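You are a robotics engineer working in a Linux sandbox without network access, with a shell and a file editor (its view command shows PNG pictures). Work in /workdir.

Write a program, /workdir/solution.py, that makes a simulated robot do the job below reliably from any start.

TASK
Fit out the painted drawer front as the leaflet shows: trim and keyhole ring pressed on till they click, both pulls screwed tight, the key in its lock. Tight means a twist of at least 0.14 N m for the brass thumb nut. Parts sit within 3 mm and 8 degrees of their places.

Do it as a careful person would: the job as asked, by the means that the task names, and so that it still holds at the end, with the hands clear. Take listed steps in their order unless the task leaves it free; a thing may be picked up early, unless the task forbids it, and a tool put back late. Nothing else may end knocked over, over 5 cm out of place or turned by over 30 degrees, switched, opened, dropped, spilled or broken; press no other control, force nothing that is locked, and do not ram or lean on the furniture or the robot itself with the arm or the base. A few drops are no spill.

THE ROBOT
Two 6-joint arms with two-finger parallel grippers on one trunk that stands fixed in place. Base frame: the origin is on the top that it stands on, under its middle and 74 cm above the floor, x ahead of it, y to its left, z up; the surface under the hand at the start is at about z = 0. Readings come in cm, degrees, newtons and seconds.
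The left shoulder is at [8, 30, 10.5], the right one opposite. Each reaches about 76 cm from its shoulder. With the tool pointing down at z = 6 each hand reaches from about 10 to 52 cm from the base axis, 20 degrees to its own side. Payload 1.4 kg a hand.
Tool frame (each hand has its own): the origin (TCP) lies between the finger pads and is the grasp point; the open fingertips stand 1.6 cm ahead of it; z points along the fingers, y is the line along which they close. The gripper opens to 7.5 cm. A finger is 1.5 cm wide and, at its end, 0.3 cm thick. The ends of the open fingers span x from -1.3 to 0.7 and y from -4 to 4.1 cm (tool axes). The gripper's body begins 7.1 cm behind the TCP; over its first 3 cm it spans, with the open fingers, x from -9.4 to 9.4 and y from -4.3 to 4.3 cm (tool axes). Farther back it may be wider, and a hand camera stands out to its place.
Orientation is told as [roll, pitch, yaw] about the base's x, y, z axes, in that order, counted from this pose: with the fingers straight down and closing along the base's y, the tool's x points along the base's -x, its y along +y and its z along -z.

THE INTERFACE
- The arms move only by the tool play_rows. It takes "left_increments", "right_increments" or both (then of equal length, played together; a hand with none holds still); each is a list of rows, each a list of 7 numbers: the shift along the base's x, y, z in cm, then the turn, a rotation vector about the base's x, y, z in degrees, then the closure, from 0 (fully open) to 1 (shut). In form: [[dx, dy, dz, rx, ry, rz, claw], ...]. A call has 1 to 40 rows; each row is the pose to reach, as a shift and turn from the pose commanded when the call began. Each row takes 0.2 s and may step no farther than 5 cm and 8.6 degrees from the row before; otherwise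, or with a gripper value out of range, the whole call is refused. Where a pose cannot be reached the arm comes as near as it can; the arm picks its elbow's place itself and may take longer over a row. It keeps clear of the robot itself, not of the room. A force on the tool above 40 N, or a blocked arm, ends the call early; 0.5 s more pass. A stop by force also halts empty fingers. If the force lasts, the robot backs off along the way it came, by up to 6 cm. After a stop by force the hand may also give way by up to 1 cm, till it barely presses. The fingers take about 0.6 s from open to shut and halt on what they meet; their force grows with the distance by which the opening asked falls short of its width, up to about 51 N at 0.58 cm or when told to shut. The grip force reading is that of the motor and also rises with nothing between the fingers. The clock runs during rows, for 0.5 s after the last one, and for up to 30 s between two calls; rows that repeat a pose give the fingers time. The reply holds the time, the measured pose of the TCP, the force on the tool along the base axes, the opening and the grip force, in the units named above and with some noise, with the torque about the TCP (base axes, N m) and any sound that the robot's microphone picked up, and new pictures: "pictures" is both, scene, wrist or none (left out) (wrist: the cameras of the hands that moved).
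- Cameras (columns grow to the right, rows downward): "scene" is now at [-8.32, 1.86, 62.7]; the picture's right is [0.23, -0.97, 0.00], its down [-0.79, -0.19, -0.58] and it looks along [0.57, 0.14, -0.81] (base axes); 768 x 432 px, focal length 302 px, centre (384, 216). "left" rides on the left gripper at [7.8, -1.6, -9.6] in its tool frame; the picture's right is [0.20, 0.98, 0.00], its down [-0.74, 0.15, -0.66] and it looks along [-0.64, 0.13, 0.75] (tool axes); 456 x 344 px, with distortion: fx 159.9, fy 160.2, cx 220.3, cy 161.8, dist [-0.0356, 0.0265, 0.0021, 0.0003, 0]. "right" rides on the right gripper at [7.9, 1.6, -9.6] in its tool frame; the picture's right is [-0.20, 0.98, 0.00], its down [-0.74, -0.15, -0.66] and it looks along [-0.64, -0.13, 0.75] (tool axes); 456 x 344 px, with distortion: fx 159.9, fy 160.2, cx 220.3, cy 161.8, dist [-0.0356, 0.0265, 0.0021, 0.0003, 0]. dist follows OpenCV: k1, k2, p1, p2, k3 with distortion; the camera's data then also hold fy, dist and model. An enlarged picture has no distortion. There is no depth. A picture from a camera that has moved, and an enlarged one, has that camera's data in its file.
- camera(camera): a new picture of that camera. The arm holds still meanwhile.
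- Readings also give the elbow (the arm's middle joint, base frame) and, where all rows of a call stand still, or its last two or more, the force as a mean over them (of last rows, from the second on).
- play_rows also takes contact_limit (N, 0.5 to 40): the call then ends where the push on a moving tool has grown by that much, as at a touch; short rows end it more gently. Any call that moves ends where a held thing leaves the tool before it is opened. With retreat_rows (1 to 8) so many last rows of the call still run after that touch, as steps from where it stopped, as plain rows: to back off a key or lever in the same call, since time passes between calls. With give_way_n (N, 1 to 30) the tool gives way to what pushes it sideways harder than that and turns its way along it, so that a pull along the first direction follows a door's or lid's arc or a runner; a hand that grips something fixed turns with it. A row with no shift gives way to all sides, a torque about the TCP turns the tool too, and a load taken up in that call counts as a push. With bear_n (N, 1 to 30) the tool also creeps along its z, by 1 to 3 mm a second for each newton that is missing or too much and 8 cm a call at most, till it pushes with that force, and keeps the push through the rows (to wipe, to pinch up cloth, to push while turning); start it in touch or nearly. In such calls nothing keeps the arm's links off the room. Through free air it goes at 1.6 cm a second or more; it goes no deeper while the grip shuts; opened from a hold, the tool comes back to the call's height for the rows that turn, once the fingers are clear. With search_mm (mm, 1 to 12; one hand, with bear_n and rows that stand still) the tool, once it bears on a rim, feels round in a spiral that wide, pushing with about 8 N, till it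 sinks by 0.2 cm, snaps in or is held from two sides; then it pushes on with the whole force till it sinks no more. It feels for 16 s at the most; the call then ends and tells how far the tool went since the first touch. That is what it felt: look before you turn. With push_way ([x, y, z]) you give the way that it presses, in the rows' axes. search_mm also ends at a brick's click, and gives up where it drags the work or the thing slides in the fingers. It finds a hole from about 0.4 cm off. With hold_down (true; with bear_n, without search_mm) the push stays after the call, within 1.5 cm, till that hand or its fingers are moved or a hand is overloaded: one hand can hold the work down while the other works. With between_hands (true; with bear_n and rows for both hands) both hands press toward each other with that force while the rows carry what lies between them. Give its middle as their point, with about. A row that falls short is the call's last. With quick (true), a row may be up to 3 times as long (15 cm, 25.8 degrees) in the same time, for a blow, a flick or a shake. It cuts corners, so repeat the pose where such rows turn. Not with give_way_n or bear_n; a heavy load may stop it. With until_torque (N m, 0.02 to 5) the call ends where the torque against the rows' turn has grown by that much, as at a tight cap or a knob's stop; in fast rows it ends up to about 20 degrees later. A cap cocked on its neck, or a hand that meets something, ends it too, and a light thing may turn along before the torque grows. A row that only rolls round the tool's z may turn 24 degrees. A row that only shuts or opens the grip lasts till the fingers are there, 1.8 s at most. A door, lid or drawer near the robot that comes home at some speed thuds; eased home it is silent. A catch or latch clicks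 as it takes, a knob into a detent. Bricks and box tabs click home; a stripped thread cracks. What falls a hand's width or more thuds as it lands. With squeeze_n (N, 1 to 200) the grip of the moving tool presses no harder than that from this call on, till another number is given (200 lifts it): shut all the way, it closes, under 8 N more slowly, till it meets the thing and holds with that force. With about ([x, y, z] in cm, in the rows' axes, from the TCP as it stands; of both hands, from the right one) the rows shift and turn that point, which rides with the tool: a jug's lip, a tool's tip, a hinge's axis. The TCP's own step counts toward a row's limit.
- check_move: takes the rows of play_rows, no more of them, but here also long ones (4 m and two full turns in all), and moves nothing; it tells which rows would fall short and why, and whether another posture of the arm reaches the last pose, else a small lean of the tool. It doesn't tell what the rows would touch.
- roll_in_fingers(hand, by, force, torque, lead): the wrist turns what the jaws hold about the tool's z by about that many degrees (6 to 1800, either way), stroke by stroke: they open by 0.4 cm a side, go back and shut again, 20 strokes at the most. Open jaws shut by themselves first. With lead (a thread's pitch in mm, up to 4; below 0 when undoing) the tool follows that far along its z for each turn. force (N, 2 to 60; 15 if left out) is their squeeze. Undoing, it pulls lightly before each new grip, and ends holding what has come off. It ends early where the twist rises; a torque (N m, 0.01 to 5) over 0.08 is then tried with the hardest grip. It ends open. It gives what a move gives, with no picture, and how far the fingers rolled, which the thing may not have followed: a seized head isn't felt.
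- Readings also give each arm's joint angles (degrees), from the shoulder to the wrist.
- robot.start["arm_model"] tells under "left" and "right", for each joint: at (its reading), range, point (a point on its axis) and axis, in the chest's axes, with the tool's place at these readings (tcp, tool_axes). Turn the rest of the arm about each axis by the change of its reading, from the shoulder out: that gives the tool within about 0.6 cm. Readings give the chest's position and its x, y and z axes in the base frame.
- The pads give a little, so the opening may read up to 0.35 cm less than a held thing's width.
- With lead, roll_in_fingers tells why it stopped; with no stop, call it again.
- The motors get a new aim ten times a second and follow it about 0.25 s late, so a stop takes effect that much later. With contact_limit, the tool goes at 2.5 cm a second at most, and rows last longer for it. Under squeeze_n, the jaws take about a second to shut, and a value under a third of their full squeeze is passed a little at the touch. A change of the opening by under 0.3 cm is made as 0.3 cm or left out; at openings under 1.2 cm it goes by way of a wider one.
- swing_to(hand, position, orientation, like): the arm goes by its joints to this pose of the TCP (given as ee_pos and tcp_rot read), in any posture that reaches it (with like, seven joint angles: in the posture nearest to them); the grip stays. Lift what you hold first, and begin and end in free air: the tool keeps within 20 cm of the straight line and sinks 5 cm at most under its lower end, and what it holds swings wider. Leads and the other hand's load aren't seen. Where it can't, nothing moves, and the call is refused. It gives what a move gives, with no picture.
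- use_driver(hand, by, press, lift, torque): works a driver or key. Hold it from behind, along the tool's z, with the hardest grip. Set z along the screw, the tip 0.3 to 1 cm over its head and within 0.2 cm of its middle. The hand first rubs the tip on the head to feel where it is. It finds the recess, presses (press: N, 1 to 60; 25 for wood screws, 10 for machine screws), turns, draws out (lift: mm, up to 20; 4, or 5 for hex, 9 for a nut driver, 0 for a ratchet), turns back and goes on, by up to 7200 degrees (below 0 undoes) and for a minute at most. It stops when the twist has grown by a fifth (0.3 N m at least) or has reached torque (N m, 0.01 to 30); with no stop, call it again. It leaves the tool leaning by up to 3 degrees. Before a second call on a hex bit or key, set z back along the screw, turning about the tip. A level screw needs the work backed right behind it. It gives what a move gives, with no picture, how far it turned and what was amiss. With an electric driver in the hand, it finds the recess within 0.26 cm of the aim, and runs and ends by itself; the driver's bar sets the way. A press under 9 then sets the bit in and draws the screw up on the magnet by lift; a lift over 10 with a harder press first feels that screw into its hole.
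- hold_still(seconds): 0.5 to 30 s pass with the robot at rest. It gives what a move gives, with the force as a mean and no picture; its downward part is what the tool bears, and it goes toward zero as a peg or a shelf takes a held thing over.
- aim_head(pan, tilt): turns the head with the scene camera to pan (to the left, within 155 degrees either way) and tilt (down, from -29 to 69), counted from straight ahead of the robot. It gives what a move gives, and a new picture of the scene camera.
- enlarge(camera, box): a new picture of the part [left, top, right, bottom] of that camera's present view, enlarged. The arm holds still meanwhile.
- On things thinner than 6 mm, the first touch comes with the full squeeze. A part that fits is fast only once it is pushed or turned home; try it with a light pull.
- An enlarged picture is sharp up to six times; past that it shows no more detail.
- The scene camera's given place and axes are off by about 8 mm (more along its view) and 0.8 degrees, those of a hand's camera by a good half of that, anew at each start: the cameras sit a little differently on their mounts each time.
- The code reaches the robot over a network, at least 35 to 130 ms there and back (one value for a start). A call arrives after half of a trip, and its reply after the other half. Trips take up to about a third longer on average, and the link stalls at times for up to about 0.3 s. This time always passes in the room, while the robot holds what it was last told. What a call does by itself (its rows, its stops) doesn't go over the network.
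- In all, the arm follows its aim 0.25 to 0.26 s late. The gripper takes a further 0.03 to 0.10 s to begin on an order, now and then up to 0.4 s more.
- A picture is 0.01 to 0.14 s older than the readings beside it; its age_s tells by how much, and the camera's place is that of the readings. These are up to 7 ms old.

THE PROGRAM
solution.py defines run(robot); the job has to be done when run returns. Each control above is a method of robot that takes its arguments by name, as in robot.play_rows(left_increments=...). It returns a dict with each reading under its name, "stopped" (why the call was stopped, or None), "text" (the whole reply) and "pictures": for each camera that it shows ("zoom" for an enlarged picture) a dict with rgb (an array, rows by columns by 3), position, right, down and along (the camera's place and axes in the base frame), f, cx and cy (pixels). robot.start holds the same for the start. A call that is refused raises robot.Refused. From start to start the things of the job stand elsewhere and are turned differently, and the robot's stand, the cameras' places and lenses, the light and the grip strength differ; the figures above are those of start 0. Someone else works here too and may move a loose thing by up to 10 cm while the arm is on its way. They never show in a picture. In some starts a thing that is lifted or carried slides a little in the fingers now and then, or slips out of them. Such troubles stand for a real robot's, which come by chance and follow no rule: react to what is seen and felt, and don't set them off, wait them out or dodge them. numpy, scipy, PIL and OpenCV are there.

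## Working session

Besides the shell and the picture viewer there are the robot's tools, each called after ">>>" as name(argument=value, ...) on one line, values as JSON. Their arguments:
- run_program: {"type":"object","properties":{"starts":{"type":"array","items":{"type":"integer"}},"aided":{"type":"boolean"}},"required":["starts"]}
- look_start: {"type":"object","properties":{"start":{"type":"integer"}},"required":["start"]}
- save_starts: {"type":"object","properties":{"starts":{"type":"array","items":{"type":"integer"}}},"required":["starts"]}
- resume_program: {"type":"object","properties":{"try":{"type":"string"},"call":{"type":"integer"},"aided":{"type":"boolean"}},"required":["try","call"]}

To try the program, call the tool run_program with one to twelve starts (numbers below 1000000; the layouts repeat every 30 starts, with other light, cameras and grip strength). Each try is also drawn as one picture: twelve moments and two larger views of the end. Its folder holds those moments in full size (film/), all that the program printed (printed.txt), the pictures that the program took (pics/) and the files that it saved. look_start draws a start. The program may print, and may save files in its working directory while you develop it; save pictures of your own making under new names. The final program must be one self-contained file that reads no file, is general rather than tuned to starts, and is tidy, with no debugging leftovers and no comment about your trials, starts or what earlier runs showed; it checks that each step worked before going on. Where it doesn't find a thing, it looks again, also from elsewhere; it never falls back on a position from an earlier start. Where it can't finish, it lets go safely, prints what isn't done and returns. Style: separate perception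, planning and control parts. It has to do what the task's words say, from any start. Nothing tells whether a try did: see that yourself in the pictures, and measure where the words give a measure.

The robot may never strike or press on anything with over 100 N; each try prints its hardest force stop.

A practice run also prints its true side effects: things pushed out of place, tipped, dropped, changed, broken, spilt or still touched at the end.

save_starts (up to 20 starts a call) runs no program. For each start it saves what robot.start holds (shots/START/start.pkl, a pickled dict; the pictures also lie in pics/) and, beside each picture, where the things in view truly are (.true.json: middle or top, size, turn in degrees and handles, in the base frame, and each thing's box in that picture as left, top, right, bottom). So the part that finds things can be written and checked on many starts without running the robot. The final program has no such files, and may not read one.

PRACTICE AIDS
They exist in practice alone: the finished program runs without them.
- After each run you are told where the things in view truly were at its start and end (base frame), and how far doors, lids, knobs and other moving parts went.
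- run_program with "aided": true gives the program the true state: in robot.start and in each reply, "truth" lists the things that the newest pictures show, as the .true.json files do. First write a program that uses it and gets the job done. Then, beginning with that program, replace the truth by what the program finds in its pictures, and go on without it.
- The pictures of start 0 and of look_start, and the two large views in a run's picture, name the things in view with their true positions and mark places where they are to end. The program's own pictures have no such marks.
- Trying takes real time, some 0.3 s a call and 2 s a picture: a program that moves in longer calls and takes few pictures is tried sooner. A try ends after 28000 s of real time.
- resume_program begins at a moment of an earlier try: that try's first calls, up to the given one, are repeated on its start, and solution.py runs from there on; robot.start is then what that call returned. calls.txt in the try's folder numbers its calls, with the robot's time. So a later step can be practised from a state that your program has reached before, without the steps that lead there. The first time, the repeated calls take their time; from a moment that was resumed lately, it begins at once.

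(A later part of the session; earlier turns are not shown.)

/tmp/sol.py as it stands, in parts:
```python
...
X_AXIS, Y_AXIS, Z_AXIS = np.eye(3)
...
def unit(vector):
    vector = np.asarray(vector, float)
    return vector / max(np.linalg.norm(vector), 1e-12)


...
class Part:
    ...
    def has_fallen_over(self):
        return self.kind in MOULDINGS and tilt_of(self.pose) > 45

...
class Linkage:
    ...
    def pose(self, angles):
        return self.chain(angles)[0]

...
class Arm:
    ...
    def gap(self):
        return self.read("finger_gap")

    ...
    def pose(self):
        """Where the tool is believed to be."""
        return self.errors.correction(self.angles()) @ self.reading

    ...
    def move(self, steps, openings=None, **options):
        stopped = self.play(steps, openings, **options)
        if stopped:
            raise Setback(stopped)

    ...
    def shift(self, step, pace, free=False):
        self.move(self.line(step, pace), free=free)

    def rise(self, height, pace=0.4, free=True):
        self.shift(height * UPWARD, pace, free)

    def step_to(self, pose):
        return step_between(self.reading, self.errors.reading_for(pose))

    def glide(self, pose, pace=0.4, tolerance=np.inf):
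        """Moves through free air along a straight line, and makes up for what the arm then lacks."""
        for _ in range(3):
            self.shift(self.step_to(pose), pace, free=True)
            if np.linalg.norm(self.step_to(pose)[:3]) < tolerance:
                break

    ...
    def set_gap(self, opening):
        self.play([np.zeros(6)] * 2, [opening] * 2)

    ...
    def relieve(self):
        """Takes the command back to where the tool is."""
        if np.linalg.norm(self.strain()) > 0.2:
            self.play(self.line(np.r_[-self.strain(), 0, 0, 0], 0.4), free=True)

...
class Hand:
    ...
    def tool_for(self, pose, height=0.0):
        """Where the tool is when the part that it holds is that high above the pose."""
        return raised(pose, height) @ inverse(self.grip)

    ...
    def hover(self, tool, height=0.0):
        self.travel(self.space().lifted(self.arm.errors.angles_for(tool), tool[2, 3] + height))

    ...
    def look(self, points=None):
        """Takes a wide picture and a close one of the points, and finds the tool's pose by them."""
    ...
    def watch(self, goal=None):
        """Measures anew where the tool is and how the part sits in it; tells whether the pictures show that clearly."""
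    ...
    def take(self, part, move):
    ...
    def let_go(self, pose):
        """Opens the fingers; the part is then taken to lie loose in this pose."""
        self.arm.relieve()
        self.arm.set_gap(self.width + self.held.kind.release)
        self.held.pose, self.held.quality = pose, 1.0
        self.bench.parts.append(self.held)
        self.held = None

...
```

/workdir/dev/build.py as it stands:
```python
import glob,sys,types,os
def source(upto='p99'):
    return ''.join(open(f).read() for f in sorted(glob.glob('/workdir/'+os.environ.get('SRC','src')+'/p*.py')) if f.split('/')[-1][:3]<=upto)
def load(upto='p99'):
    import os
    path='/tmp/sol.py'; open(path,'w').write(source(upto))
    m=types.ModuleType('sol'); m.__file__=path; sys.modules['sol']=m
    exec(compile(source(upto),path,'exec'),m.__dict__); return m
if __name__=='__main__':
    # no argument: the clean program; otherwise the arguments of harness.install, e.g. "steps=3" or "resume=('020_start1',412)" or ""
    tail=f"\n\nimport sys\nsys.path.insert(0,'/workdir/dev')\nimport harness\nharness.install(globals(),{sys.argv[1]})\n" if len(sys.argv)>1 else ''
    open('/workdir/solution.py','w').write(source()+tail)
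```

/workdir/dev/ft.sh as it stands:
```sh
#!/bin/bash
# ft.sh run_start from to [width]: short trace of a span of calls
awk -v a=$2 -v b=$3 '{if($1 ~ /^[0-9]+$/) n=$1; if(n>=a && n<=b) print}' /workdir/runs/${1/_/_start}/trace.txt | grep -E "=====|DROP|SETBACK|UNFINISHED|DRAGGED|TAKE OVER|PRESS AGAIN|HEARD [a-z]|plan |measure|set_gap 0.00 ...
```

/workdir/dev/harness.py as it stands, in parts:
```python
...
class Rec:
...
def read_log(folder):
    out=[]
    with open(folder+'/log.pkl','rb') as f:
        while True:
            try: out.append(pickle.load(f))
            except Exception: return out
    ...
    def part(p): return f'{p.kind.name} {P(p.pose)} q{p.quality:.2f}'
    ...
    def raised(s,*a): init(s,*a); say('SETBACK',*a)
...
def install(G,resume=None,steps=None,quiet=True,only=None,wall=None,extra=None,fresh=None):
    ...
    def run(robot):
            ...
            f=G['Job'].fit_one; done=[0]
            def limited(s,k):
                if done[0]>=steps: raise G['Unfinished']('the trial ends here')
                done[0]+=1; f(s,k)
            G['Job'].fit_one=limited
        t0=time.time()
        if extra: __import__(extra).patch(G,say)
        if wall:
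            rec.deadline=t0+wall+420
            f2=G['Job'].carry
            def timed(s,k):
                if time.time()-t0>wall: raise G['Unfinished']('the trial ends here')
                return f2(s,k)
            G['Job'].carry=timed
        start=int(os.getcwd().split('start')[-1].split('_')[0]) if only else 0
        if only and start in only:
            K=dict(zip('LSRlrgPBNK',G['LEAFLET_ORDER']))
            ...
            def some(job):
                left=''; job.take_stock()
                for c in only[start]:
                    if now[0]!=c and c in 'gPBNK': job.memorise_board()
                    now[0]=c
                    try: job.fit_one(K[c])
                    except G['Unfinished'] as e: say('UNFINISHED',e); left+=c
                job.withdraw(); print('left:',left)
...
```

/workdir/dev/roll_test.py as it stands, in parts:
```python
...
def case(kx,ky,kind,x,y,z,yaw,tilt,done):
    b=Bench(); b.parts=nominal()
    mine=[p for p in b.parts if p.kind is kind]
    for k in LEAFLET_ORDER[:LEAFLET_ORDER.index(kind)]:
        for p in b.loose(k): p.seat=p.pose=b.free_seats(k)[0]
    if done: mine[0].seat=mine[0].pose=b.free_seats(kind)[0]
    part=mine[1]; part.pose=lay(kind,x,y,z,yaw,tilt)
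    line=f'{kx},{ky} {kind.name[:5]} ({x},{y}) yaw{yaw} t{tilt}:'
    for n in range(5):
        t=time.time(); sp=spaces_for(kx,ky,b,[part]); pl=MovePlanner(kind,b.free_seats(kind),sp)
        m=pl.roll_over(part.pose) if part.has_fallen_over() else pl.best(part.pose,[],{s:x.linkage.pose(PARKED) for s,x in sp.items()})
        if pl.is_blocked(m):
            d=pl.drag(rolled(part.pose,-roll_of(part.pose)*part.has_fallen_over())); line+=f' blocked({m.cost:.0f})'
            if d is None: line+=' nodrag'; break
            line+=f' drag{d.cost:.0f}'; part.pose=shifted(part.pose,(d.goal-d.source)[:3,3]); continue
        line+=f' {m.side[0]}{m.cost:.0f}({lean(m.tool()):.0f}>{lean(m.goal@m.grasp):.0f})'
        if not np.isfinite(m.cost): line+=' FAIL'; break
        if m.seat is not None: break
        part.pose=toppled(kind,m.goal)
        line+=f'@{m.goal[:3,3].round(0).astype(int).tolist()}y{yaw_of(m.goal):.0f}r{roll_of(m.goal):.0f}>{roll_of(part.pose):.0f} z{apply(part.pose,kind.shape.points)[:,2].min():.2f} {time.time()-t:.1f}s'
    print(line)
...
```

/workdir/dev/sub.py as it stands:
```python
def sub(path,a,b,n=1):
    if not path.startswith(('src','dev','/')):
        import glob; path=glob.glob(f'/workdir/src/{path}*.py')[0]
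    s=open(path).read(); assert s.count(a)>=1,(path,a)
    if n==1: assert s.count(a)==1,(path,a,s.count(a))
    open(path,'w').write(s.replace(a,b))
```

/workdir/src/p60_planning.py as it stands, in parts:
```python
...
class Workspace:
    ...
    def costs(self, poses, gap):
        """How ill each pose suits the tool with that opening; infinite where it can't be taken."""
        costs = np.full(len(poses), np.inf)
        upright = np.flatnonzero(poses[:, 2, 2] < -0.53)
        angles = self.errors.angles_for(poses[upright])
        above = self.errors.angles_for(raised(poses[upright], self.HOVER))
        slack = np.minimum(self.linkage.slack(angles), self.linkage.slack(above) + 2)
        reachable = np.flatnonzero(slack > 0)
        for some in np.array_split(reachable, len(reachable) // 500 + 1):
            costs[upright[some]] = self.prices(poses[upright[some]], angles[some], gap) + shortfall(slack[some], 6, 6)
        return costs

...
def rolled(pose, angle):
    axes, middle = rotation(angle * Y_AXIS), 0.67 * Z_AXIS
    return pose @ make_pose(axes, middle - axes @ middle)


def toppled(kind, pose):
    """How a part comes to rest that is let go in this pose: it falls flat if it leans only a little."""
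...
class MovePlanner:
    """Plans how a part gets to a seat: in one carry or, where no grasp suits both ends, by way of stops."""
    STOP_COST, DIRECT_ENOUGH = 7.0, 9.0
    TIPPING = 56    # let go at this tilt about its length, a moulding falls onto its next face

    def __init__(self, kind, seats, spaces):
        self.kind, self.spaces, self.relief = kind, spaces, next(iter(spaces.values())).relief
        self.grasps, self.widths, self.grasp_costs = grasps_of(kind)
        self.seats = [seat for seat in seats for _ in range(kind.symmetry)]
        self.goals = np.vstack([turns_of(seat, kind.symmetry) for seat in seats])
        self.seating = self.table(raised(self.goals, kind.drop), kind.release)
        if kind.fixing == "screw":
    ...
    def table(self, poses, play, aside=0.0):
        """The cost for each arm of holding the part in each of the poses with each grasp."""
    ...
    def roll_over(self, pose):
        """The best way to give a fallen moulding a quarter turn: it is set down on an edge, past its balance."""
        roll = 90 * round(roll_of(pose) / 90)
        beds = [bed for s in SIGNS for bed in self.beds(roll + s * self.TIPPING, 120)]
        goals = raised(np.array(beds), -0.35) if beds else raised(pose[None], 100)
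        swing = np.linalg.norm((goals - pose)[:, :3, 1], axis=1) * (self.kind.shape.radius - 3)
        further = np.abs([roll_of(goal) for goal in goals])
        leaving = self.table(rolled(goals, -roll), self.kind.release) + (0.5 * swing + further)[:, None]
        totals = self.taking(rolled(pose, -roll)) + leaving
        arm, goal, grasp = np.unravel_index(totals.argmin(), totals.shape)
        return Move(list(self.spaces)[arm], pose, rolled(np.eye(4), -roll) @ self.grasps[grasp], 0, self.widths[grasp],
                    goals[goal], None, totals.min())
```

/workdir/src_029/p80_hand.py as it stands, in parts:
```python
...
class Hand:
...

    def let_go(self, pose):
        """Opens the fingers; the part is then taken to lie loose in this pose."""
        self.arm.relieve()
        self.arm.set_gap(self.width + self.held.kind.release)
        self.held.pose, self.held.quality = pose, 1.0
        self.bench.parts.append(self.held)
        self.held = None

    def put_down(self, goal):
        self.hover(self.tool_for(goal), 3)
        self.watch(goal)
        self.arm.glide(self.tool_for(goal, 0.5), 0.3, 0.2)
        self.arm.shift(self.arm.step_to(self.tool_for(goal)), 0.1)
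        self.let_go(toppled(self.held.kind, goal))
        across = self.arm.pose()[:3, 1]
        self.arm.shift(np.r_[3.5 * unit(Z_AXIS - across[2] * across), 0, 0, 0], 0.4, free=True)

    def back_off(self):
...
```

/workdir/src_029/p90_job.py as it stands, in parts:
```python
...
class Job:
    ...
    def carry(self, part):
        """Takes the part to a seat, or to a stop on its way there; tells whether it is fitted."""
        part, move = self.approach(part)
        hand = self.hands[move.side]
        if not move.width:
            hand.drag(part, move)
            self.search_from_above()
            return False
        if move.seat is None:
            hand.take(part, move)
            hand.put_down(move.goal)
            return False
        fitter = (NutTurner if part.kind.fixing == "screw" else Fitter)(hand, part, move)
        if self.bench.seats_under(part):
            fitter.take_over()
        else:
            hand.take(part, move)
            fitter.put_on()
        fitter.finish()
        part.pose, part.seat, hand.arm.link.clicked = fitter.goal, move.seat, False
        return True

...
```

```bash
cd /workdir; dev/ft.sh 033_68 0 999 170 | grep -E "DROP|SETBACK|plan|=====|DRAG|set_gap|TAKE" | head -50
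```

```text
104 ===== long cpu 27 rss 210
105 plan long [3.7 -2.9 1.6] y1 t179 q.94 right cost 198.0 take [3.7 -3. 1.9] y91 l1 -> STOP [-4.5 0. .98] y-0 t124 [-4.8 -.05 1.1] y90 l56
109 plan long [3.6 -2.9 1.4] y2 t179 q.89 right cost 198.0 take [3.6 -3. 1.7] y92 l1 -> STOP [-4.5 0. .98] y-0 t124 [-4.8 -.05 1.1] y90 l56
113 plan long [3.6 -2.9 1.6] y2 t179 q.89 right cost 198.0 take [3.6 -2.9 2.0] y92 l1 -> STOP [-4.5 0. .98] y-0 t124 [-4.8 -.05 1.1] y90 l56
118 set_gap .00 [3.7 -3. 1.8] y92 l0 gap1.5 g51.3
132 plan long [-5.2 0. .78] y180 t90 q1.0 right cost 107.4 take [-4.5 -.05 1.8] y90 l0 -> STOP [-4.3 0. .19] y180 t34 [-4.8 -.05 1.3] y90 l56
136 plan long [-3.5 -.14 1.3] y5 t101 q.57 right cost 111.7 take [-2.7 -.16 2.2] y92 l11 -> STOP [-4.3 0. .19] y180 t34 [-4.8 -.05 1.3] y90 l56
139 SETBACK the long isn't where it was seen
154 plan long [-2.7 -.26 1.2] y3 t179 q.71 left cost 198.0 take [-2.7 -.22 1.6] y-87 l1 -> STOP [-4.5 0. .98] y-0 t124 [-4.8 .05 1.1] y-90 l56
158 plan long [-2.7 -.07 1.5] y2 t179 q.78 left cost 197.9 take [-2.7 -.03 1.9] y-88 l1 -> STOP [-4.5 0. .98] y-0 t124 [-4.8 .05 1.1] y-90 l56
162 plan long [-2.7 -.07 1.5] y2 t178 q.79 left cost 198.4 take [-2.7 -.03 1.9] y-88 l2 -> STOP [-4.5 0. .98] y-0 t124 [-4.8 .05 1.1] y-90 l56
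168 set_gap .00 [-2.7 -.07 1.7] y-88 l1 gap1.5 g51.3
182 plan long [-5.2 0. .79] y-0 t90 q1.0 left cost 107.5 take [-4.5 .05 1.8] y-90 l0 -> STOP [-4.3 0. .19] y180 t34 [-4.8 .05 1.3] y-90 l56
185 SETBACK the long isn't where it was seen
200 plan long [-2.4 .13 1.7] y-0 t155 q.71 right cost 211.9 take [-2.7 -4.0 2.2] y92 l26 -> STOP [-4.5 0. .98] y-0 t124 [-4.9 -4.1 1.2] y96 l56
204 plan long [-2.6 -.05 1.7] y-0 t153 q.79 right cost 213.0 take [-2.9 -7.2 2.2] y93 l28 -> STOP [-4.5 0. .98] y-0 t124 [-4.9 -7.1 1.2] y96 l56
208 plan long [-2.6 -.05 1.6] y-0 t146 q.76 right cost 216.4 take [-3.0 -.09 2.2] y90 l34 -> STOP [-4.5 0. .98] y-0 t124 [-5.1 -.05 1.3] y90 l56
212 plan long [-2.6 -.05 1.6] y0 t144 q.69 right cost 220.0 take [-3.1 -4.2 2.3] y94 l37 -> STOP [-4.5 0. .98] y-0 t124 [-5.2 -4.2 1.4] y96 l56
217 plan long [-2.7 -.06 1.6] y-0 t139 q.83 left cost 244.2 take [-3.1 -.01 2.1] y-90 l41 -> STOP [-4.5 0. .98] y-0 t124 [-5.1 .05 1.3] y-90 l56
225 set_gap .00 [-3.7 -.11 2.3] y-90 l41 gap.0 g37.4
225 SETBACK the fingers have missed the long
241 plan long [-2.4 .04 1.5] y-0 t160 q.71 right cost 210.5 take [-2.7 0. 2.2] y90 l20 -> STOP [-4.5 0. .98] y-0 t124 [-5.1 -.05 1.3] y90 l56
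245 plan long [-2.5 -.04 1.5] y-0 t164 q.69 right cost 208.8 take [-2.7 -.26 2.2] y92 l17 -> STOP [-4.5 0. .98] y-0 t124 [-5.2 -.23 1.4] y96 l56
248 plan long [-2.5 -.06 1.7] y-0 t165 q.89 right cost 203.4 take [-2.6 .04 2.1] y88 l17 -> STOP [-4.5 0. .98] y-0 t124 [-4.9 .09 1.2] y84 l56
254 set_gap .00 [-2.5 .17 2.2] y89 l10 gap1.5 g51.3
268 plan long [-5.2 0. .78] y180 t90 q1.0 right cost 108.6 take [-4.5 -2.1 1.8] y90 l8 -> STOP [-4.3 0. .19] y180 t34 [-4.9 -2.1 1.3] y96 l56
271 SETBACK the long isn't where it was seen
286 plan long [-2.5 -.09 1.3] y2 t154 q.71 right cost 234.8 take [-2.9 -.16 2.0] y92 l26 -> STOP [-4.5 0. .98] y-0 t124 [-5.1 -.05 1.3] y90 l56
290 plan long [-2.7 .04 1.6] y2 t153 q.90 right cost 213.4 take [-3.0 -.01 2.2] y92 l27 -> STOP [-4.5 0. .98] y-0 t124 [-5.1 -.05 1.3] y90 l56
294 plan long [-2.7 .03 1.5] y2 t146 q.87 right cost 236.1 take [-2.9 -7.2 2.2] y96 l34 -> STOP [-4.5 0. .98] y-0 t124 [-5.2 -7.2 1.4] y96 l56
298 plan long [-2.8 .04 1.5] y2 t138 q.91 right cost 251.4 take [-3.2 -.02 2.0] y92 l42 -> STOP [-4.5 0. .98] y-0 t124 [-5.1 -.05 1.3] y90 l56
302 plan long [-2.8 .03 1.7] y3 t134 q.89 left cost .0 take [-2.4 7.0 3.3] y-45 l0 -> STOP [-5.1 2.8 .64] y-179 t1 [-5.2 9.8 3.3] y-45 l0
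314 DRAGGED [-2.7 7.5 5.5] y-45 l1
321 plan long [-2.7 .06 1.9] y1 t179 q.71 left cost 199.1 take [-2.7 2.2 2.4] y-89 l8 -> STOP [-4.5 0. .98] y-0 t124 [-4.9 2.1 1.2] y-96 l56
325 plan long [-2.3 -.05 1.6] y1 t179 q.84 left cost 199.1 take [-2.4 2.1 2.] y-89 l8 -> STOP [-4.5 0. .98] y-0 t124 [-4.9 2.1 1.2] y-96 l56
329 plan long [-2.3 -.07 1.7] y1 t174 q.83 right cost 201.0 take [-2.4 2.0 2.1] y90 l9 -> STOP [-4.5 0. .98] y-0 t124 [-4.9 2.0 1.2] y84 l56
334 plan long [-2.3 -.07 1.5] y1 t180 q.91 left cost 198.9 take [-2.3 2.1 1.9] y-89 l8 -> STOP [-4.5 0. .98] y-0 t124 [-4.9 2.1 1.2] y-96 l56
338 plan long [-2.3 -.08 1.6] y1 t179 q.82 left cost 199.1 take [-2.3 2.1 2.1] y-89 l8 -> STOP [-4.5 0. .98] y-0 t124 [-4.9 2.1 1.2] y-96 l56
344 set_gap .00 [-2.3 2.0 2.0] y-89 l8 gap1.5 g50.7
359 plan long [-5.2 0. .79] y-0 t90 q1.0 right cost 108.6 take [-4.5 -2.1 1.8] y90 l8 -> STOP [-4.3 0. .19] y180 t34 [-4.9 -2.1 1.3] y96 l56
362 SETBACK the long isn't where it was seen
660 ===== long cpu 167 rss 246
```

```bash
cd /workdir/dev && python3 - <<'E'
import harness,numpy as np
for run in ('033_start68',):
    L=harness.read_log('/workdir/runs/'+run); last=None
    for e in L:
        for t in e[3].get('truth') or []:
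            if 'long' in t['name'] and abs(t['centre'][0]-36.3)>.5:
                k=(tuple(np.round(np.array(t['centre'])-[29.2,2,3.4],1)),round(t.get('tilt',0)))
                if k!=last and e[0]<380: print(e[0],e[1],np.round(np.array(t['centre'])-[29.2,2,3.4],2),{a:b for a,b in t.items() if a not in('name','centre','box')})
                last=k
E
./ft.sh 033_68 118 136 200 "watch|set_gap|travel"
```

```text
0 start [ 3.7 -2.9  0.7] {'size': [40.0, 1.6, 1.4], 'yaw': -88.0, 'tilt': 180, 'foot_top_z': [3.4, 4.8]}
119 play_rows [ 3.8 -2.8  3.6] {'size': [40.0, 1.6, 1.4], 'yaw': -88.0, 'tilt': 180, 'foot_top_z': [6.3, 7.7]}
122 play_rows [-3.7 -0.2  3.8] {'size': [40.0, 1.6, 1.4], 'yaw': -88.0, 'tilt': 125, 'foot_top_z': [5.7, 8.6]}
125 play_rows [-3.7 -0.5  1.2] {'size': [40.0, 1.6, 1.4], 'yaw': -87.0, 'tilt': 124, 'foot_top_z': [3.3, 5.8]}
126 play_rows [-3.7 -0.4  1.1] {'size': [40.0, 1.6, 1.4], 'yaw': -87.0, 'tilt': 124, 'foot_top_z': [3.3, 5.7]}
127 play_rows [-3.7 -0.3  1.1] {'size': [40.0, 1.6, 1.4], 'yaw': -87.0, 'tilt': 124, 'foot_top_z': [3.3, 5.8]}
128 play_rows [-3.7 -0.2  1.1] {'size': [40.0, 1.6, 1.4], 'yaw': -88.0, 'tilt': 124, 'foot_top_z': [3.3, 5.7]}
130 play_rows [-2.8 -0.1  0.7] {'size': [40.0, 1.6, 1.4], 'yaw': -88.0, 'tilt': 179, 'foot_top_z': [3.4, 4.8]}
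131 play_rows [-2.7 -0.1  0.7] {'size': [40.0, 1.6, 1.4], 'yaw': -88.0, 'tilt': 180, 'foot_top_z': [3.4, 4.8]}
169 play_rows [-2.7 -0.1  4. ] {'size': [40.0, 1.6, 1.4], 'yaw': -88.0, 'tilt': 180, 'foot_top_z': [6.7, 8.1]}
172 play_rows [-3.9 -0.1  3.9] {'size': [40.0, 1.6, 1.4], 'yaw': -92.0, 'tilt': 126, 'foot_top_z': [5.9, 8.7]}
175 play_rows [-3.3  0.5  1.6] {'size': [40.0, 1.6, 1.4], 'yaw': -101.0, 'tilt': 121, 'foot_top_z': [3.3, 6.6]}
176 play_rows [-3.1  0.5  1.4] {'size': [40.0, 1.6, 1.4], 'yaw': -101.0, 'tilt': 122, 'foot_top_z': [3.3, 6.4]}
177 play_rows [-3.1  0.4  1.3] {'size': [40.0, 1.6, 1.4], 'yaw': -101.0, 'tilt': 123, 'foot_top_z': [3.3, 6.2]}
178 play_rows [-2.9  0.3  1.3] {'size': [40.0, 1.6, 1.4], 'yaw': -100.0, 'tilt': 122, 'foot_top_z': [3.3, 6.2]}
179 play_rows [-2.8  0.3  1.3] {'size': [40.0, 1.6, 1.4], 'yaw': -99.0, 'tilt': 123, 'foot_top_z': [3.3, 6.2]}
180 play_rows [-2.2  0.   0.8] {'size': [40.0, 1.6, 1.4], 'yaw': -91.0, 'tilt': 148, 'foot_top_z': [3.2, 5.2]}
181 play_rows [-2.2  0.   0.8] {'size': [40.0, 1.6, 1.4], 'yaw': -90.0, 'tilt': 149, 'foot_top_z': [3.2, 5.2]}
225 play_rows [-2.2  0.   0.7] {'size': [40.0, 1.6, 1.4], 'yaw': -90.0, 'tilt': 157, 'foot_top_z': [3.2, 5.1]}
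226 play_rows [-2.2  0.   0.7] {'size': [40.0, 1.6, 1.4], 'yaw': -90.0, 'tilt': 153, 'foot_top_z': [3.2, 5.1]}
227 play_rows [-2.2  0.   0.7] {'size': [40.0, 1.6, 1.4], 'yaw': -90.0, 'tilt': 158, 'foot_top_z': [3.2, 5.1]}
254 play_rows [-2.3  0.   0.8] {'size': [40.0, 1.6, 1.4], 'yaw': -90.0, 'tilt': 173, 'foot_top_z': [3.4, 5.0]}
255 play_rows [-2.2  0.   3.9] {'size': [40.0, 1.6, 1.4], 'yaw': -90.0, 'tilt': 173, 'foot_top_z': [6.5, 8.1]}
256 enlarge [-2.3  0.   4. ] {'size': [40.0, 1.6, 1.4], 'yaw': -90.0, 'tilt': 173, 'foot_top_z': [6.5, 8.2]}
258 play_rows [-3.8 -0.2  3.7] {'size': [40.0, 1.6, 1.4], 'yaw': -92.0, 'tilt': 126, 'foot_top_z': [6.0, 8.2]}
261 play_rows [-2.7  0.   0.9] {'size': [40.0, 1.6, 1.4], 'yaw': -85.0, 'tilt': 124, 'foot_top_z': [3.3, 5.3]}
262 play_rows [-2.6 -0.1  0.9] {'size': [40.0, 1.6, 1.4], 'yaw': -86.0, 'tilt': 125, 'foot_top_z': [3.3, 5.3]}
263 play_rows [-2.5 -0.1  0.9] {'size': [40.0, 1.6, 1.4], 'yaw': -86.0, 'tilt': 125, 'foot_top_z': [3.3, 5.3]}
264 play_rows [-2.5 -0.1  0.9] {'size': [40.0, 1.6, 1.4], 'yaw': -86.0, 'tilt': 124, 'foot_top_z': [3.3, 5.3]}
265 play_rows [-2.4  0.   0.9] {'size': [40.0, 1.6, 1.4], 'yaw': -87.0, 'tilt': 125, 'foot_top_z': [3.3, 5.3]}
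266 play_rows [-2.2  0.   0.8] {'size': [40.0, 1.6, 1.4], 'yaw': -88.0, 'tilt': 151, 'foot_top_z': [3.2, 5.1]}
309 play_rows [-2.2 -0.1  0.7] {'size': [40.0, 1.6, 1.4], 'yaw': -89.0, 'tilt': 180, 'foot_top_z': [3.4, 4.8]}
312 play_rows [-2.4 -0.1  0.7] {'size': [40.0, 1.6, 1.4], 'yaw': -89.0, 'tilt': 166, 'foot_top_z': [3.3, 5.0]}
313 play_rows [-2.2  0.   0.7] {'size': [40.0, 1.6, 1.4], 'yaw': -89.0, 'tilt': 177, 'foot_top_z': [3.4, 4.8]}
314 play_rows [-2.2  0.   0.7] {'size': [40.0, 1.6, 1.4], 'yaw': -89.0, 'tilt': 180, 'foot_top_z': [3.4, 4.8]}
344 play_rows [-2.3  0.   0.7] {'size': [40.0, 1.6, 1.4], 'yaw': -89.0, 'tilt': 180, 'foot_top_z': [3.4, 4.8]}
345 play_rows [-2.4  0.1  3.7] {'size': [40.0, 1.6, 1.4], 'yaw': -89.0, 'tilt': 180, 'foot_top_z': [6.4, 7.9]}
347 enlarge [-2.4  0.2  3.8] {'size': [40.0, 1.6, 1.4], 'yaw': -89.0, 'tilt': 180, 'foot_top_z': [6.3, 8.0]}
348 play_rows [-3.5  0.3  3.9] {'size': [40.0, 1.6, 1.4], 'yaw': -90.0, 'tilt': 125, 'foot_top_z': [6.0, 8.5]}
351 play_rows [-3.6  0.3  1.3] {'size': [40.0, 1.6, 1.4], 'yaw': -97.0, 'tilt': 124, 'foot_top_z': [3.3, 6.1]}
352 play_rows [-3.5  0.3  1.3] {'size': [40.0, 1.6, 1.4], 'yaw': -97.0, 'tilt': 125, 'foot_top_z': [3.3, 6.1]}
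353 play_rows [-3.5  0.3  1.1] {'size': [40.0, 1.6, 1.4], 'yaw': -97.0, 'tilt': 125, 'foot_top_z': [3.3, 5.7]}
354 play_rows [-3.4  0.3  1.1] {'size': [40.0, 1.6, 1.4], 'yaw': -96.0, 'tilt': 125, 'foot_top_z': [3.3, 5.7]}
355 play_rows [-3.5  0.3  1.1] {'size': [40.0, 1.6, 1.4], 'yaw': -97.0, 'tilt': 125, 'foot_top_z': [3.3, 5.7]}
356 play_rows [-2.7  0.1  0.7] {'size': [40.0, 1.6, 1.4], 'yaw': -96.0, 'tilt': 180, 'foot_top_z': [3.4, 4.8]}
118 set_gap .00 [3.7 -3. 1.8] y92 l0 gap1.5 g51.3
121 watch m.70/.72 dH [-.1 .05 .18 -2.4 -.61 -.73] m.66/.94/.00
122 travel right [-4.5 -.3 4.5] y92 l55 miss [-.01 -.11 .31]
124 watch m.87 dH [-.05 .01 .11 -.68 .06 -.61] m.83/.00/.00 err [.02 .19 3.2 -.49 .86 -1.0]
130 set_gap 2.3 [-4.3 -.02 1.9] y92 l57 gap2.3 g.0
132 plan long [-5.2 0. .78] y180 t90 q1.0 right cost 107.4 take [-4.5 -.05 1.8] y90 l0 -> STOP [-4.3 0. .19] y180 t34 [-4.8 -.05 1.3] y90 l56
133 travel right [-4.1 -18.7 7.9] y30 l1 miss [0. .17 .13]
135 measure m.76 -> long [-3.5 -.14 1.3] y5 t101 q.57
136 plan long [-3.5 -.14 1.3] y5 t101 q.57 right cost 111.7 take [-2.7 -.16 2.2] y92 l11 -> STOP [-4.3 0. .19] y180 t34 [-4.8 -.05 1.3] y90 l56
```

```bash
cd /workdir && awk '$1>=168 && $1<=181 || $1>=344 && $1<=357' runs/033_start68/trace.txt | cut -c1-230; python3 - <<'E'
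import sys; sys.path.insert(0,'/workdir/dev')
import harness,numpy as np
L=harness.read_log('/workdir/runs/033_start68')
for e in L:
    if 172<=e[0]<=181 and e[1]=='play_rows': print(e[0],len(e[2]['left_increments']),np.round(e[2]['left_increments'][-1],2),e[3]['left_ee_pos'],e[3]['left_tcp_rot'],e[3]['left_contact_force'],e[3]['left_joint angles'])
E
```

```text
 168    284   283   set_gap 0.00 [-2.74 -0.07  1.73] y-88 l1 F[ 0.8 -0.5  0.3] M[-0.02  0.01  0.02] gap1.52 g51.3 s[-0.06  0.1   0.  ]
 171    285   286   watch loc[ 0.09 -0.03 -0.03 -0.06 -0.21  0.11] m0.86 dH [-0.04 -0.02  0.03  1.15 -0.12  0.02] m0.92/0.00/0.00
 172    289   292  travel left [-4.68  0.08  4.44] y-91 l55 miss [-0.   -0.09  0.49] 4s
 174    289   295   watch loc[ 0.09 -0.1   0.06 -0.   -0.31  0.22] m0.70/0.70 dH [-0.32 -0.38  0.19  9.49  0.35 13.18] m0.48/0.56/0.00 err [-0.4  -0.4   3.55  9.38  1.39 12.91]
 180    299   340   set_gap 2.36 [-3.52  0.    1.82] y-101 l60 F[0.  0.6 4.6] M[ 0.09 -0.08  0.  ] gap2.36 g0.1 s[-0.07  0.73 -0.35]
 344    508   680   set_gap 0.00 [-2.35  2.08  2.04] y-89 l8 F[ 0.3 -1.   1.1] M[0.05 0.   0.05] gap1.51 g50.7 s[ 0.   -0.02  0.09]
 347    509   684   watch loc[-0.15 -0.12 -0.02 -0.02 -0.18 -0.28] m0.90 dH [-0.04 -0.   -0.07  0.17 -0.07  0.08] m0.98/0.00/0.00
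 348    513   690  travel left [-4.78  2.39  4.55] y-97 l55 miss [0.03 0.03 0.4 ] 4s
 350    513   692   watch loc[ 0.12 -0.12 -0.02 -0.02 -0.44  0.21] m0.77 dH [-0.07 -0.18  0.08  5.79 -1.02  8.71] m0.49/0.63/0.00 err [ 0.25 -0.02  3.24  6.54 -0.58  9.05]
 356    520   722   set_gap 2.36 [-4.34  2.35  1.77] y-105 l58 F[0.7 1.2 3.6] M[ 0.11 -0.04 -0.04] gap2.29 g0.1 s[-0.09  0.25 -0.29]
172 15 [ -0.87   0.16  -2.35   1.89 -55.16  -5.93   1.  ] [25.6, 3.64, 6.57] [49.7, -0.6, -89.0] [0.3, -0.3, -0.1] [77.3, 12.1, 0.0, 119.4, 34.5, 138.2, -17.7]
175 9 [  0.5   -0.18  -3.28 -10.69  -1.51 -13.7    1.  ] [26.31, 4.09, 3.71] [54.3, -6.6, -103.4] [0.3, -2.0, 1.4] [76.1, 3.8, 0.0, 142.6, -3.1, 133.8, -39.0]
176 3 [-0.27 -0.6  -0.47 -3.84  2.81  0.22  1.  ] [26.42, 3.99, 3.5] [53.6, -8.2, -103.4] [1.0, 0.1, 3.3] [75.4, 3.4, 0.0, 143.0, -4.0, 132.1, -38.8]
177 2 [-0.38 -0.5  -0.26 -2.44  1.77  0.32  1.  ] [26.22, 3.92, 3.38] [52.8, -8.7, -103.7] [2.6, 1.5, 3.9] [75.5, 3.1, 0.0, 143.0, -3.5, 131.2, -38.3]
178 4 [-0.19 -0.43 -0.64 -2.14  0.89  0.75  1.  ] [26.46, 3.71, 3.32] [53.6, -10.2, -102.5] [1.9, 1.7, 5.3] [75.3, 3.9, 0.0, 143.0, -5.3, 131.9, -37.3]
179 1 [0.43 0.22 0.58 0.   0.   0.   1.  ] [26.67, 3.82, 3.39] [52.9, -10.8, -102.4] [0.7, 0.2, 4.1] [74.4, 3.3, 0.0, 142.9, -4.8, 130.6, -37.4]
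180 2 [0.   0.   0.   0.   0.   0.   0.69] [26.74, 3.09, 3.74] [53.8, -16.4, -99.6] [0.0, 0.6, 4.6] [74.5, 3.2, 0.0, 142.6, -6.8, 131.2, -32.8]
181 3 [-2.83 -0.6   1.97  0.    0.    0.    0.69] [23.14, 1.92, 4.4] [50.2, -19.4, -100.2] [0.8, -2.0, -1.3] [80.4, 0.3, 0.0, 140.3, 2.2, 130.7, -24.8]
```

```bash
cd /workdir/dev && python3 - <<'E'
from sub import sub
sub('p80','''    def let_go(self, pose):
        """Opens the fingers; the part is then taken to lie loose in this pose."""
        self.arm.relieve()
        self.arm.set_gap(self.width + self.held.kind.release)
''','''    def let_go(self, pose, opening=None):
        """Opens the fingers; the part is then taken to lie loose in this pose."""
        self.arm.relieve()
        self.arm.set_gap(opening or self.width + self.held.kind.release)
''')
sub('p80','''    def put_down(self, goal):
        self.hover(self.tool_for(goal), 3)
        self.watch(goal)
        self.arm.glide(self.tool_for(goal, 0.5), 0.3, 0.2)
        self.arm.shift(self.arm.step_to(self.tool_for(goal)), 0.1)
        self.let_go(toppled(self.held.kind, goal))
        across = self.arm.pose()[:3, 1]
        self.arm.shift(np.r_[3.5 * unit(Z_AXIS - across[2] * across), 0, 0, 0], 0.4, free=True)
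''','''    def lower(self, goal):
        self.arm.glide(self.tool_for(goal, 0.5), 0.3, 0.2)
        self.arm.shift(self.arm.step_to(self.tool_for(goal)), 0.1)

    def put_down(self, goal):
        self.hover(self.tool_for(goal), 3)
        self.watch(goal)
        self.lower(goal)
        self.let_go(toppled(self.held.kind, goal))
        self.arm.rise(3.5)

    def tip_over(self, goal):
        """Sets a moulding down on an edge and draws the barely opened fingers back, so that the upper one lays it over."""
        self.hover(self.tool_for(goal), 3)
        self.look()
        self.lower(raised(goal, -0.35))
        self.let_go(toppled(self.held.kind, goal), self.arm.gap() + 0.45)
        self.arm.shift(np.r_[-2.5 * unit(self.arm.pose()[:3, 2] * [1, 1, 0]), 0, 0, 0], 0.1, free=True)
        self.arm.rise(3.5)
''')
sub('p90','''            hand.take(part, move)
            hand.put_down(move.goal)
''','''            set_down = hand.tip_over if part.has_fallen_over() else hand.put_down
            hand.take(part, move)
            set_down(move.goal)
''')
sub('p60','''        goals = raised(np.array(beds), -0.35) if beds else raised(pose[None], 100)
''','''        goals = np.array(beds or [raised(pose, 100)])
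''')
sub('p60','self.table(rolled(goals, -roll), self.kind.release) + (0.5','self.table(rolled(goals, -roll), 0.4) + (0.5')
sub('p60','TIPPING = 56 ','TIPPING = 60 ')
sub('p60','poses[:, 2, 2] < -0.53','poses[:, 2, 2] < -0.45')
E
sed -i "s/line+=f' {m.side\[0\]}{m.cost:.0f}({lean(m.tool()):.0f}>/line+=f' {m.side[0]}{m.cost:.0f} h{apply(m.tool(),FINGER_SAMPLES)[:,2].min()-apply(m.source,kind.shape.points)[:,2].min():.2f}({lean(m.tool()):.0f}>/" roll_test.py; python3 roll_test.py | cut -c1-230 | awk 'NR%2==0'
```

```text
29.2,2 short (5.6,27) yaw70 t90: l91 h0.72(8>60)@[-1, 11, 0]y0r30>-0 z-0.00 1.1s l2 h0.25(0>0)
29.2,2 short (5.6,27) yaw70 t-90: l97 h0.72(8>60)@[17, 0, -2]y90r-30>0 z-2.00 1.1s l3 h0.25(15>15)
29.2,2 short (5.6,27) yaw70 t180: l186 h0.62(8>60)@[-2, 11, 1]y180r120>90 z0.00 1.1s l86 h0.72(8>60)@[-1, 11, 0]y0r30>-0 z-0.00 1.1s l2 h0.25(0>0)
29.2,2 long  (-12.5,-1) yaw0 t90: blocked(132) drag0 r83 h0.73(0>60)@[-4, 1, 0]y0r30>-0 z-0.00 1.1s l3 h0.25(0>0)
29.2,2 long  (-12.5,-1) yaw0 t-90: r217 h0.73(0>60)@[-4, 1, 1]y180r-150>180 z0.00 1.0s r179 h0.62(0>60)@[-5, 1, 1]y180r120>90 z0.00 1.0s r83 h0.73(0>60)@[-4, 1, 0]y0r30>-0 z-0.00 1.0s l3 h0.25(0>0)
29.2,2 long  (-12.5,-1) yaw0 t180: blocked(228) drag0 r179 h0.62(0>60)@[-5, 1, 1]y180r120>90 z0.00 1.1s r83 h0.73(0>60)@[-4, 1, 0]y0r30>-0 z-0.00 1.1s l3 h0.25(0>0)
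29.2,2 long  (14.6,0) yaw0 t90: l88 h0.72(8>60)@[-4, -1, 0]y0r30>-0 z-0.00 0.7s l3 h0.25(0>0)
29.2,22 short (5.6,27) yaw70 t90: l93 h0.71(15>61)@[-3, 16, 0]y0r30>-0 z-0.00 1.0s l2 h0.25(0>0)
29.2,22 short (5.6,27) yaw70 t-90: l96 h0.72(8>60)@[16, -18, -2]y60r-30>0 z-2.00 1.0s l3 h0.25(8>8)
29.2,22 short (5.6,27) yaw70 t180: l189 h0.61(15>61)@[-4, 16, 1]y180r120>90 z0.00 1.0s l84 h0.73(0>60)@[-2, 19, 0]y-30r30>-0 z-0.00 1.0s l1 h0.25(0>0)
29.2,22 long  (-12.5,-1) yaw0 t90: blocked(132) drag0 l83 h0.72(8>60)@[-4, -1, 0]y0r30>-0 z-0.00 1.0s l2 h0.25(0>0)
29.2,22 long  (-12.5,-1) yaw0 t-90: l115 h0.71(15>61)@[-4, -1, 0]y180r-30>0 z-0.00 1.0s l2 h0.25(0>0)
29.2,22 long  (-12.5,-1) yaw0 t180: blocked(230) drag0 l180 h0.62(8>60)@[-5, -1, 1]y180r120>90 z0.00 1.0s l83 h0.72(8>60)@[-4, -1, 0]y0r30>-0 z-0.00 1.0s l2 h0.25(0>0)
29.2,22 long  (14.6,0) yaw0 t90: l87 h0.72(8>60)@[-4, -1, 0]y0r30>-0 z-0.00 0.6s l2 h0.25(0>0)
24.2,12 short (5.6,27) yaw70 t90: l105 h0.71(15>61)@[-3, 16, 0]y0r30>-0 z-0.00 1.1s l2 h0.25(0>0)
24.2,12 short (5.6,27) yaw70 t-90: l94 h0.73(0>60)@[16, -18, -2]y60r-30>0 z-2.00 1.1s r2 h0.25(0>0)
24.2,12 short (5.6,27) yaw70 t180: l193 h0.62(8>60)@[16, -17, -1]y-120r-120>-90 z-2.00 1.1s r93 h0.70(23>62)@[-2, -15, 0]y180r-30>0 z-0.00 1.1s r3 h0.25(0>0)
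24.2,12 long  (-12.5,-1) yaw0 t90: blocked(132) drag0 r83 h0.73(0>60)@[-4, 1, 0]y0r30>-0 z-0.00 0.9s l2 h0.25(0>0)
24.2,12 long  (-12.5,-1) yaw0 t-90: r217 h0.73(0>60)@[-4, 1, 1]y180r-150>180 z0.00 1.0s l179 h0.62(0>60)@[-5, 1, 1]y180r120>90 z0.00 0.9s l83 h0.73(0>60)@[-4, 1, 0]y0r30>-0 z-0.00 0.9s l2 h0.25(0>0)
24.2,12 long  (-12.5,-1) yaw0 t180: blocked(228) drag1 r179 h0.62(0>60)@[-5, 1, 1]y180r120>90 z0.00 0.9s l83 h0.73(0>60)@[-4, 1, 0]y0r30>-0 z-0.00 0.9s l2 h0.25(0>0)
24.2,12 long  (14.6,0) yaw0 t90: l87 h0.73(0>60)@[-4, 0, 0]y0r30>-0 z-0.00 0.6s l2 h0.25(0>0)
```

```bash
cd /workdir && sed -i "s/left=''; job.take_stock()/left=''; job.search_from_above() if fresh else job.take_stock()/; s/rec.deadline=t0+wall+420/rec.deadline=t0+wall+min(420,wall\/4)/" dev/harness.py && python3 dev/build.py "only={68:'L'},wall=420,fresh='029_start68'"; cat > dev/tru.py <<'E'
"""tru.py run_start word [from to]: the true pose of the things with this word in their name, whenever it changes"""
import harness,numpy as np,sys
L=harness.read_log('/workdir/runs/'+sys.argv[1].replace('_','_start')); seen=set(); a,b=map(int,(sys.argv[3:] or [0,10**9]))
KIT={0:(29.2,2),8:(29.2,2),12:(29.2,2),14:(29.2,2),15:(29.2,2),1:(29.2,17),11:(29.2,17),19:(29.2,17),2:(24.2,7),9:(24.2,7),3:(29.2,12),7:(29.2,12),13:(29.2,12),16:(29.2,12),4:(29.2,22),6:(29.2,22),17:(29.2,22),5:(29.2,-18),10:(24.2,12),18:(24.2,12)}
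o=np.r_[KIT[int(sys.argv[1].split('_')[1])%30],3.4]
for e in L:
    for t in e[3].get('truth') or []:
        if sys.argv[2] in t['name']:
            c=np.array(t['centre'])-o; k=(tuple(np.round(c*2)),round(t.get('tilt',0)/8),round(t['yaw']/8))
            if k not in seen and a<=e[0]<=b: print(e[0],np.round(c,1),'yaw',t['yaw'],'tilt',t.get('tilt',0),t.get('foot_top_z'))
            seen.add(k)
E
```

```text
(no output)
```

>>> resume_program(try="029_start68", call=105, aided=true)

```text
start 68: the program ran to its end; ended at 376 s after 228 calls; force stops 0; side effects: none; picture: runs/034_start68/film.png
truly, at the start (base frame, cm): brass back plate middle [22.0, 36.5, 2.9], turned -90.0 degrees; brass bail pull middle [28.1, 35.5, 2.2], turned -90.0 degrees; brass back plate middle [22.0, -32.5, 2.9], turned -90.0 degrees; brass bail pull middle [28.1, -31.5, 2.2], turned -90.0 degrees; drawer key middle [49.5, -36.5, 4.3], turned -90.0 degrees; long moulding middle [43.8, 2.0, 2.1], turned -90.0 degrees; short moulding middle [40.0, 31.0, 2.1], turned -90.0 degrees; left carved leaf middle [37.3, 40.5, 2.0], turned -90.0 degrees; corner rosette middle [48.5, 27.0, 2.1], turned -90.0 degrees; corner rosette middle [49.3, 33.5, 2.1], turned -90.0 degrees; brass thumb nut middle [50.2, 45.3, 1.2], turned 27.0 degrees; long moulding middle [48.6, 2.0, 2.1], turned -90.0 degrees; short moulding middle [40.0, -27.0, 2.1], turned -90.0 degrees; right carved leaf middle [37.3, -36.5, 2.0], turned -90.0 degrees; corner rosette middle [48.5, -23.0, 2.1], turned -90.0 degrees; corner rosette middle [49.3, -29.5, 2.1], turned -90.0 degrees
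truly, at the end (base frame, cm): brass back plate middle [22.0, 36.5, 2.9], turned -90.0 degrees; brass bail pull middle [28.1, 35.5, 2.2], turned -90.0 degrees; brass back plate middle [22.0, -32.5, 2.9], turned -90.0 degrees; brass bail pull middle [28.1, -31.5, 2.2], turned -90.0 degrees; drawer key middle [49.5, -36.5, 4.3], turned -90.0 degrees; long moulding middle [36.3, 2.0, 4.1], turned -90.0 degrees; short moulding middle [40.0, 31.0, 2.1], turned -90.0 degrees; left carved leaf middle [37.3, 40.5, 2.0], turned -90.0 degrees; corner rosette middle [48.5, 27.0, 2.1], turned -90.0 degrees; corner rosette middle [49.3, 33.5, 2.1], turned -90.0 degrees; brass thumb nut middle [50.2, 45.3, 1.2], turned 27.0 degrees; long moulding middle [26.2, 2.0, 4.1], turned -91.0 degrees; short moulding middle [40.0, -27.0, 2.1], turned -90.0 degrees; right carved leaf middle [37.3, -36.5, 2.0], turned -90.0 degrees; corner rosette middle [48.5, -23.0, 2.1], turned -90.0 degrees; corner rosette middle [49.3, -29.5, 2.1], turned -90.0 degrees
left: L
setbacks 3 t 376 calls 228 cpu 79 rss 229
```

```bash
cd /workdir; dev/ft.sh 034_68 0 999 170 | grep -E "DROP|SETBACK|plan|=====|DRAG|set_gap|TAKE" | head -40; cd dev; python3 tru.py 034_68 long | head -50
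```

```text
7 ===== long cpu 10 rss 210
11 plan long [3.7 -2.9 1.5] y2 t180 q.71 right cost 179.4 take [3.7 -3.0 2.2] y92 l0 -> STOP [-4.5 1. 1.2] y-0 t120 [-5.2 .95 1.6] y90 l60
15 plan long [3.6 -2.9 1.4] y2 t179 q.90 right cost 179.4 take [3.6 -3.0 2.2] y92 l1 -> STOP [-4.5 1. 1.2] y-0 t120 [-5.2 .95 1.6] y90 l60
19 plan long [3.7 -2.9 1.5] y2 t179 q.76 right cost 179.6 take [3.7 -3.0 2.2] y92 l1 -> STOP [-4.5 1. 1.2] y-0 t120 [-5.2 .95 1.6] y90 l60
25 set_gap .00 [3.6 -3.0 2.3] y92 l6 gap1.5 g50.6
37 plan long [-5.1 1. .79] y-0 t90 q1.0 right cost 82.9 take [-4.4 .95 2.1] y90 l0 -> STOP [-4.3 1. .49] y180 t30 [-5.2 .95 1.7] y90 l60
45 plan long [-3.6 .95 1.2] y2 t103 q.58 left cost 88.5 take [-2.6 1.0 2.4] y-90 l13 -> STOP [-4.3 -1. .49] y180 t30 [-5.2 -.95 1.7] y-90 l60
48 SETBACK the long isn't where it was seen
63 plan long [-2.9 1.0 1.4] y0 t180 q.71 right cost 179.0 take [-2.9 .99 2.1] y90 l0 -> STOP [-4.5 0. 1.2] y-0 t120 [-5.2 -.05 1.6] y90 l60
67 plan long [-2.9 .99 1.4] y0 t180 q.85 right cost 179.1 take [-2.9 .94 2.1] y90 l0 -> STOP [-4.5 0. 1.2] y-0 t120 [-5.2 -.05 1.6] y90 l60
71 plan long [-2.9 .99 1.4] y0 t179 q.82 right cost 179.5 take [-2.9 .94 2.1] y90 l1 -> STOP [-4.5 0. 1.2] y-0 t120 [-5.2 -.05 1.6] y90 l60
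77 set_gap .00 [-2.9 .96 1.9] y90 l2 gap1.5 g50.9
90 plan long [-5.1 0. .79] y-0 t90 q1.0 right cost 82.9 take [-4.4 -.05 2.1] y90 l0 -> STOP [-4.3 0. .49] y180 t30 [-5.2 -.05 1.7] y90 l60
94 plan long [-3.4 -.01 1.4] y4 t105 q.59 right cost 89.7 take [-2.4 -.22 2.6] y88 l16 -> STOP [-4.3 0. .49] y180 t30 [-5.2 -.23 1.8] y97 l60
98 plan long [-2.9 .08 1.7] y1 t172 q.84 right cost 182.0 take [-3.0 .03 2.4] y91 l8 -> STOP [-4.5 0. 1.2] y-0 t120 [-5.2 -.05 1.6] y90 l60
102 plan long [-2.9 .09 1.5] y1 t179 q.82 right cost 179.1 take [-2.9 .03 2.2] y91 l1 -> STOP [-4.5 0. 1.2] y-0 t120 [-5.2 -.05 1.6] y90 l60
107 set_gap .00 [-2.9 -.08 2.0] y90 l2 gap1.5 g50.9
119 plan long [-5.1 0. .79] y180 t90 q1.0 right cost 82.9 take [-4.4 -.05 2.1] y90 l0 -> STOP [-4.3 0. .49] y180 t30 [-5.2 -.05 1.7] y90 l60
123 plan long [-3.5 -.07 1.3] y1 t126 q.60 right cost 126.0 take [-2.0 -2.4 2.2] y81 l38 -> STOP [-4.3 0. .49] y180 t30 [-5.2 -2.4 1.8] y103 l61
127 plan long [-3.1 -.08 1.4] y0 t179 q.84 right cost 179.2 take [-3.1 -.12 2.2] y90 l1 -> STOP [-4.5 0. 1.2] y-0 t120 [-5.2 -.05 1.6] y90 l60
131 plan long [-3.1 -.08 1.4] y0 t178 q.78 right cost 179.7 take [-3.1 -.13 2.1] y90 l2 -> STOP [-4.5 0. 1.2] y-0 t120 [-5.2 -.05 1.6] y90 l60
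136 set_gap .00 [-3.1 -.21 2.0] y90 l2 gap1.5 g51.1
148 plan long [-5.1 0. .79] y-0 t90 q1.0 right cost 82.9 take [-4.4 -.05 2.1] y90 l0 -> STOP [-4.3 0. .49] y180 t30 [-5.2 -.05 1.7] y90 l60
152 plan long [-3.6 -.14 1.3] y4 t104 q.58 right cost 89.0 take [-2.7 -.17 2.5] y90 l14 -> STOP [-4.3 0. .49] y180 t30 [-5.2 -.05 1.7] y90 l60
155 SETBACK the long isn't where it was seen
175 plan long [-3.0 0. 1.6] y0 t179 q.71 left cost 180.0 take [-3.0 -1.9 2.3] y-90 l1 -> STOP [-4.5 0. 1.2] y-0 t120 [-5.2 -1.9 1.6] y-90 l60
179 plan long [-3.1 -.09 1.3] y1 t179 q.80 left cost 180.1 take [-3.1 -2.0 2.1] y-89 l1 -> STOP [-4.5 0. 1.2] y-0 t120 [-5.2 -1.9 1.6] y-90 l60
183 plan long [-3.1 -.01 1.5] y-0 t174 q.78 left cost 183.2 take [-3.0 -3.9 2.5] y-90 l6 -> STOP [-4.5 0. 1.2] y-0 t120 [-5.2 -3.9 1.6] y-90 l60
187 plan long [-3.0 -.02 1.6] y1 t179 q.86 left cost 180.2 take [-3.0 -1.9 2.3] y-89 l1 -> STOP [-4.5 0. 1.2] y-0 t120 [-5.2 -1.9 1.6] y-90 l60
191 plan long [-3.1 -.01 1.7] y1 t176 q.89 left cost 180.8 take [-3.1 -.15 2.4] y-89 l8 -> STOP [-4.5 0. 1.2] y-0 t120 [-5.2 -.13 1.6] y-83 l60
199 set_gap .00 [-3.1 -.19 2.2] y-89 l8 gap1.5 g51.4
211 plan long [-5.1 0. .79] y180 t90 q1.0 right cost 83.2 take [-4.4 .13 2.2] y90 l8 -> STOP [-4.3 0. .49] y180 t30 [-5.2 .13 1.7] y83 l60
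214 SETBACK the long isn't where it was seen
0 [7.1 0.  0.7] yaw -90.0 tilt 0 [3.4, 4.8]
0 [ 3.7 -2.9  0.7] yaw -88.0 tilt 180 [3.4, 4.8]
25 [ 3.9 -2.9  0.7] yaw -88.0 tilt 178 [3.4, 4.8]
26 [ 3.8 -2.8  3.8] yaw -88.0 tilt 178 [6.5, 7.9]
29 [-3.8  1.3  4.3] yaw -89.0 tilt 122 [6.2, 9.2]
31 [-3.9  1.   1.2] yaw -89.0 tilt 122 [3.5, 5.7]
34 [-3.   1.   0.7] yaw -89.0 tilt 173 [3.3, 4.9]
78 [-2.8  1.2  3.9] yaw -90.0 tilt 180 [6.5, 8.0]
81 [-4.2  0.1  4.5] yaw -90.0 tilt 120 [6.6, 9.2]
83 [-4.1 -0.2  1.1] yaw -90.0 tilt 119 [3.4, 5.6]
87 [-3.   0.   0.7] yaw -89.0 tilt 179 [3.4, 4.8]
108 [-2.9  0.1  3.6] yaw -90.0 tilt 180 [6.3, 7.7]
111 [-4.  -0.2  4.2] yaw -90.0 tilt 120 [6.5, 8.6]
```

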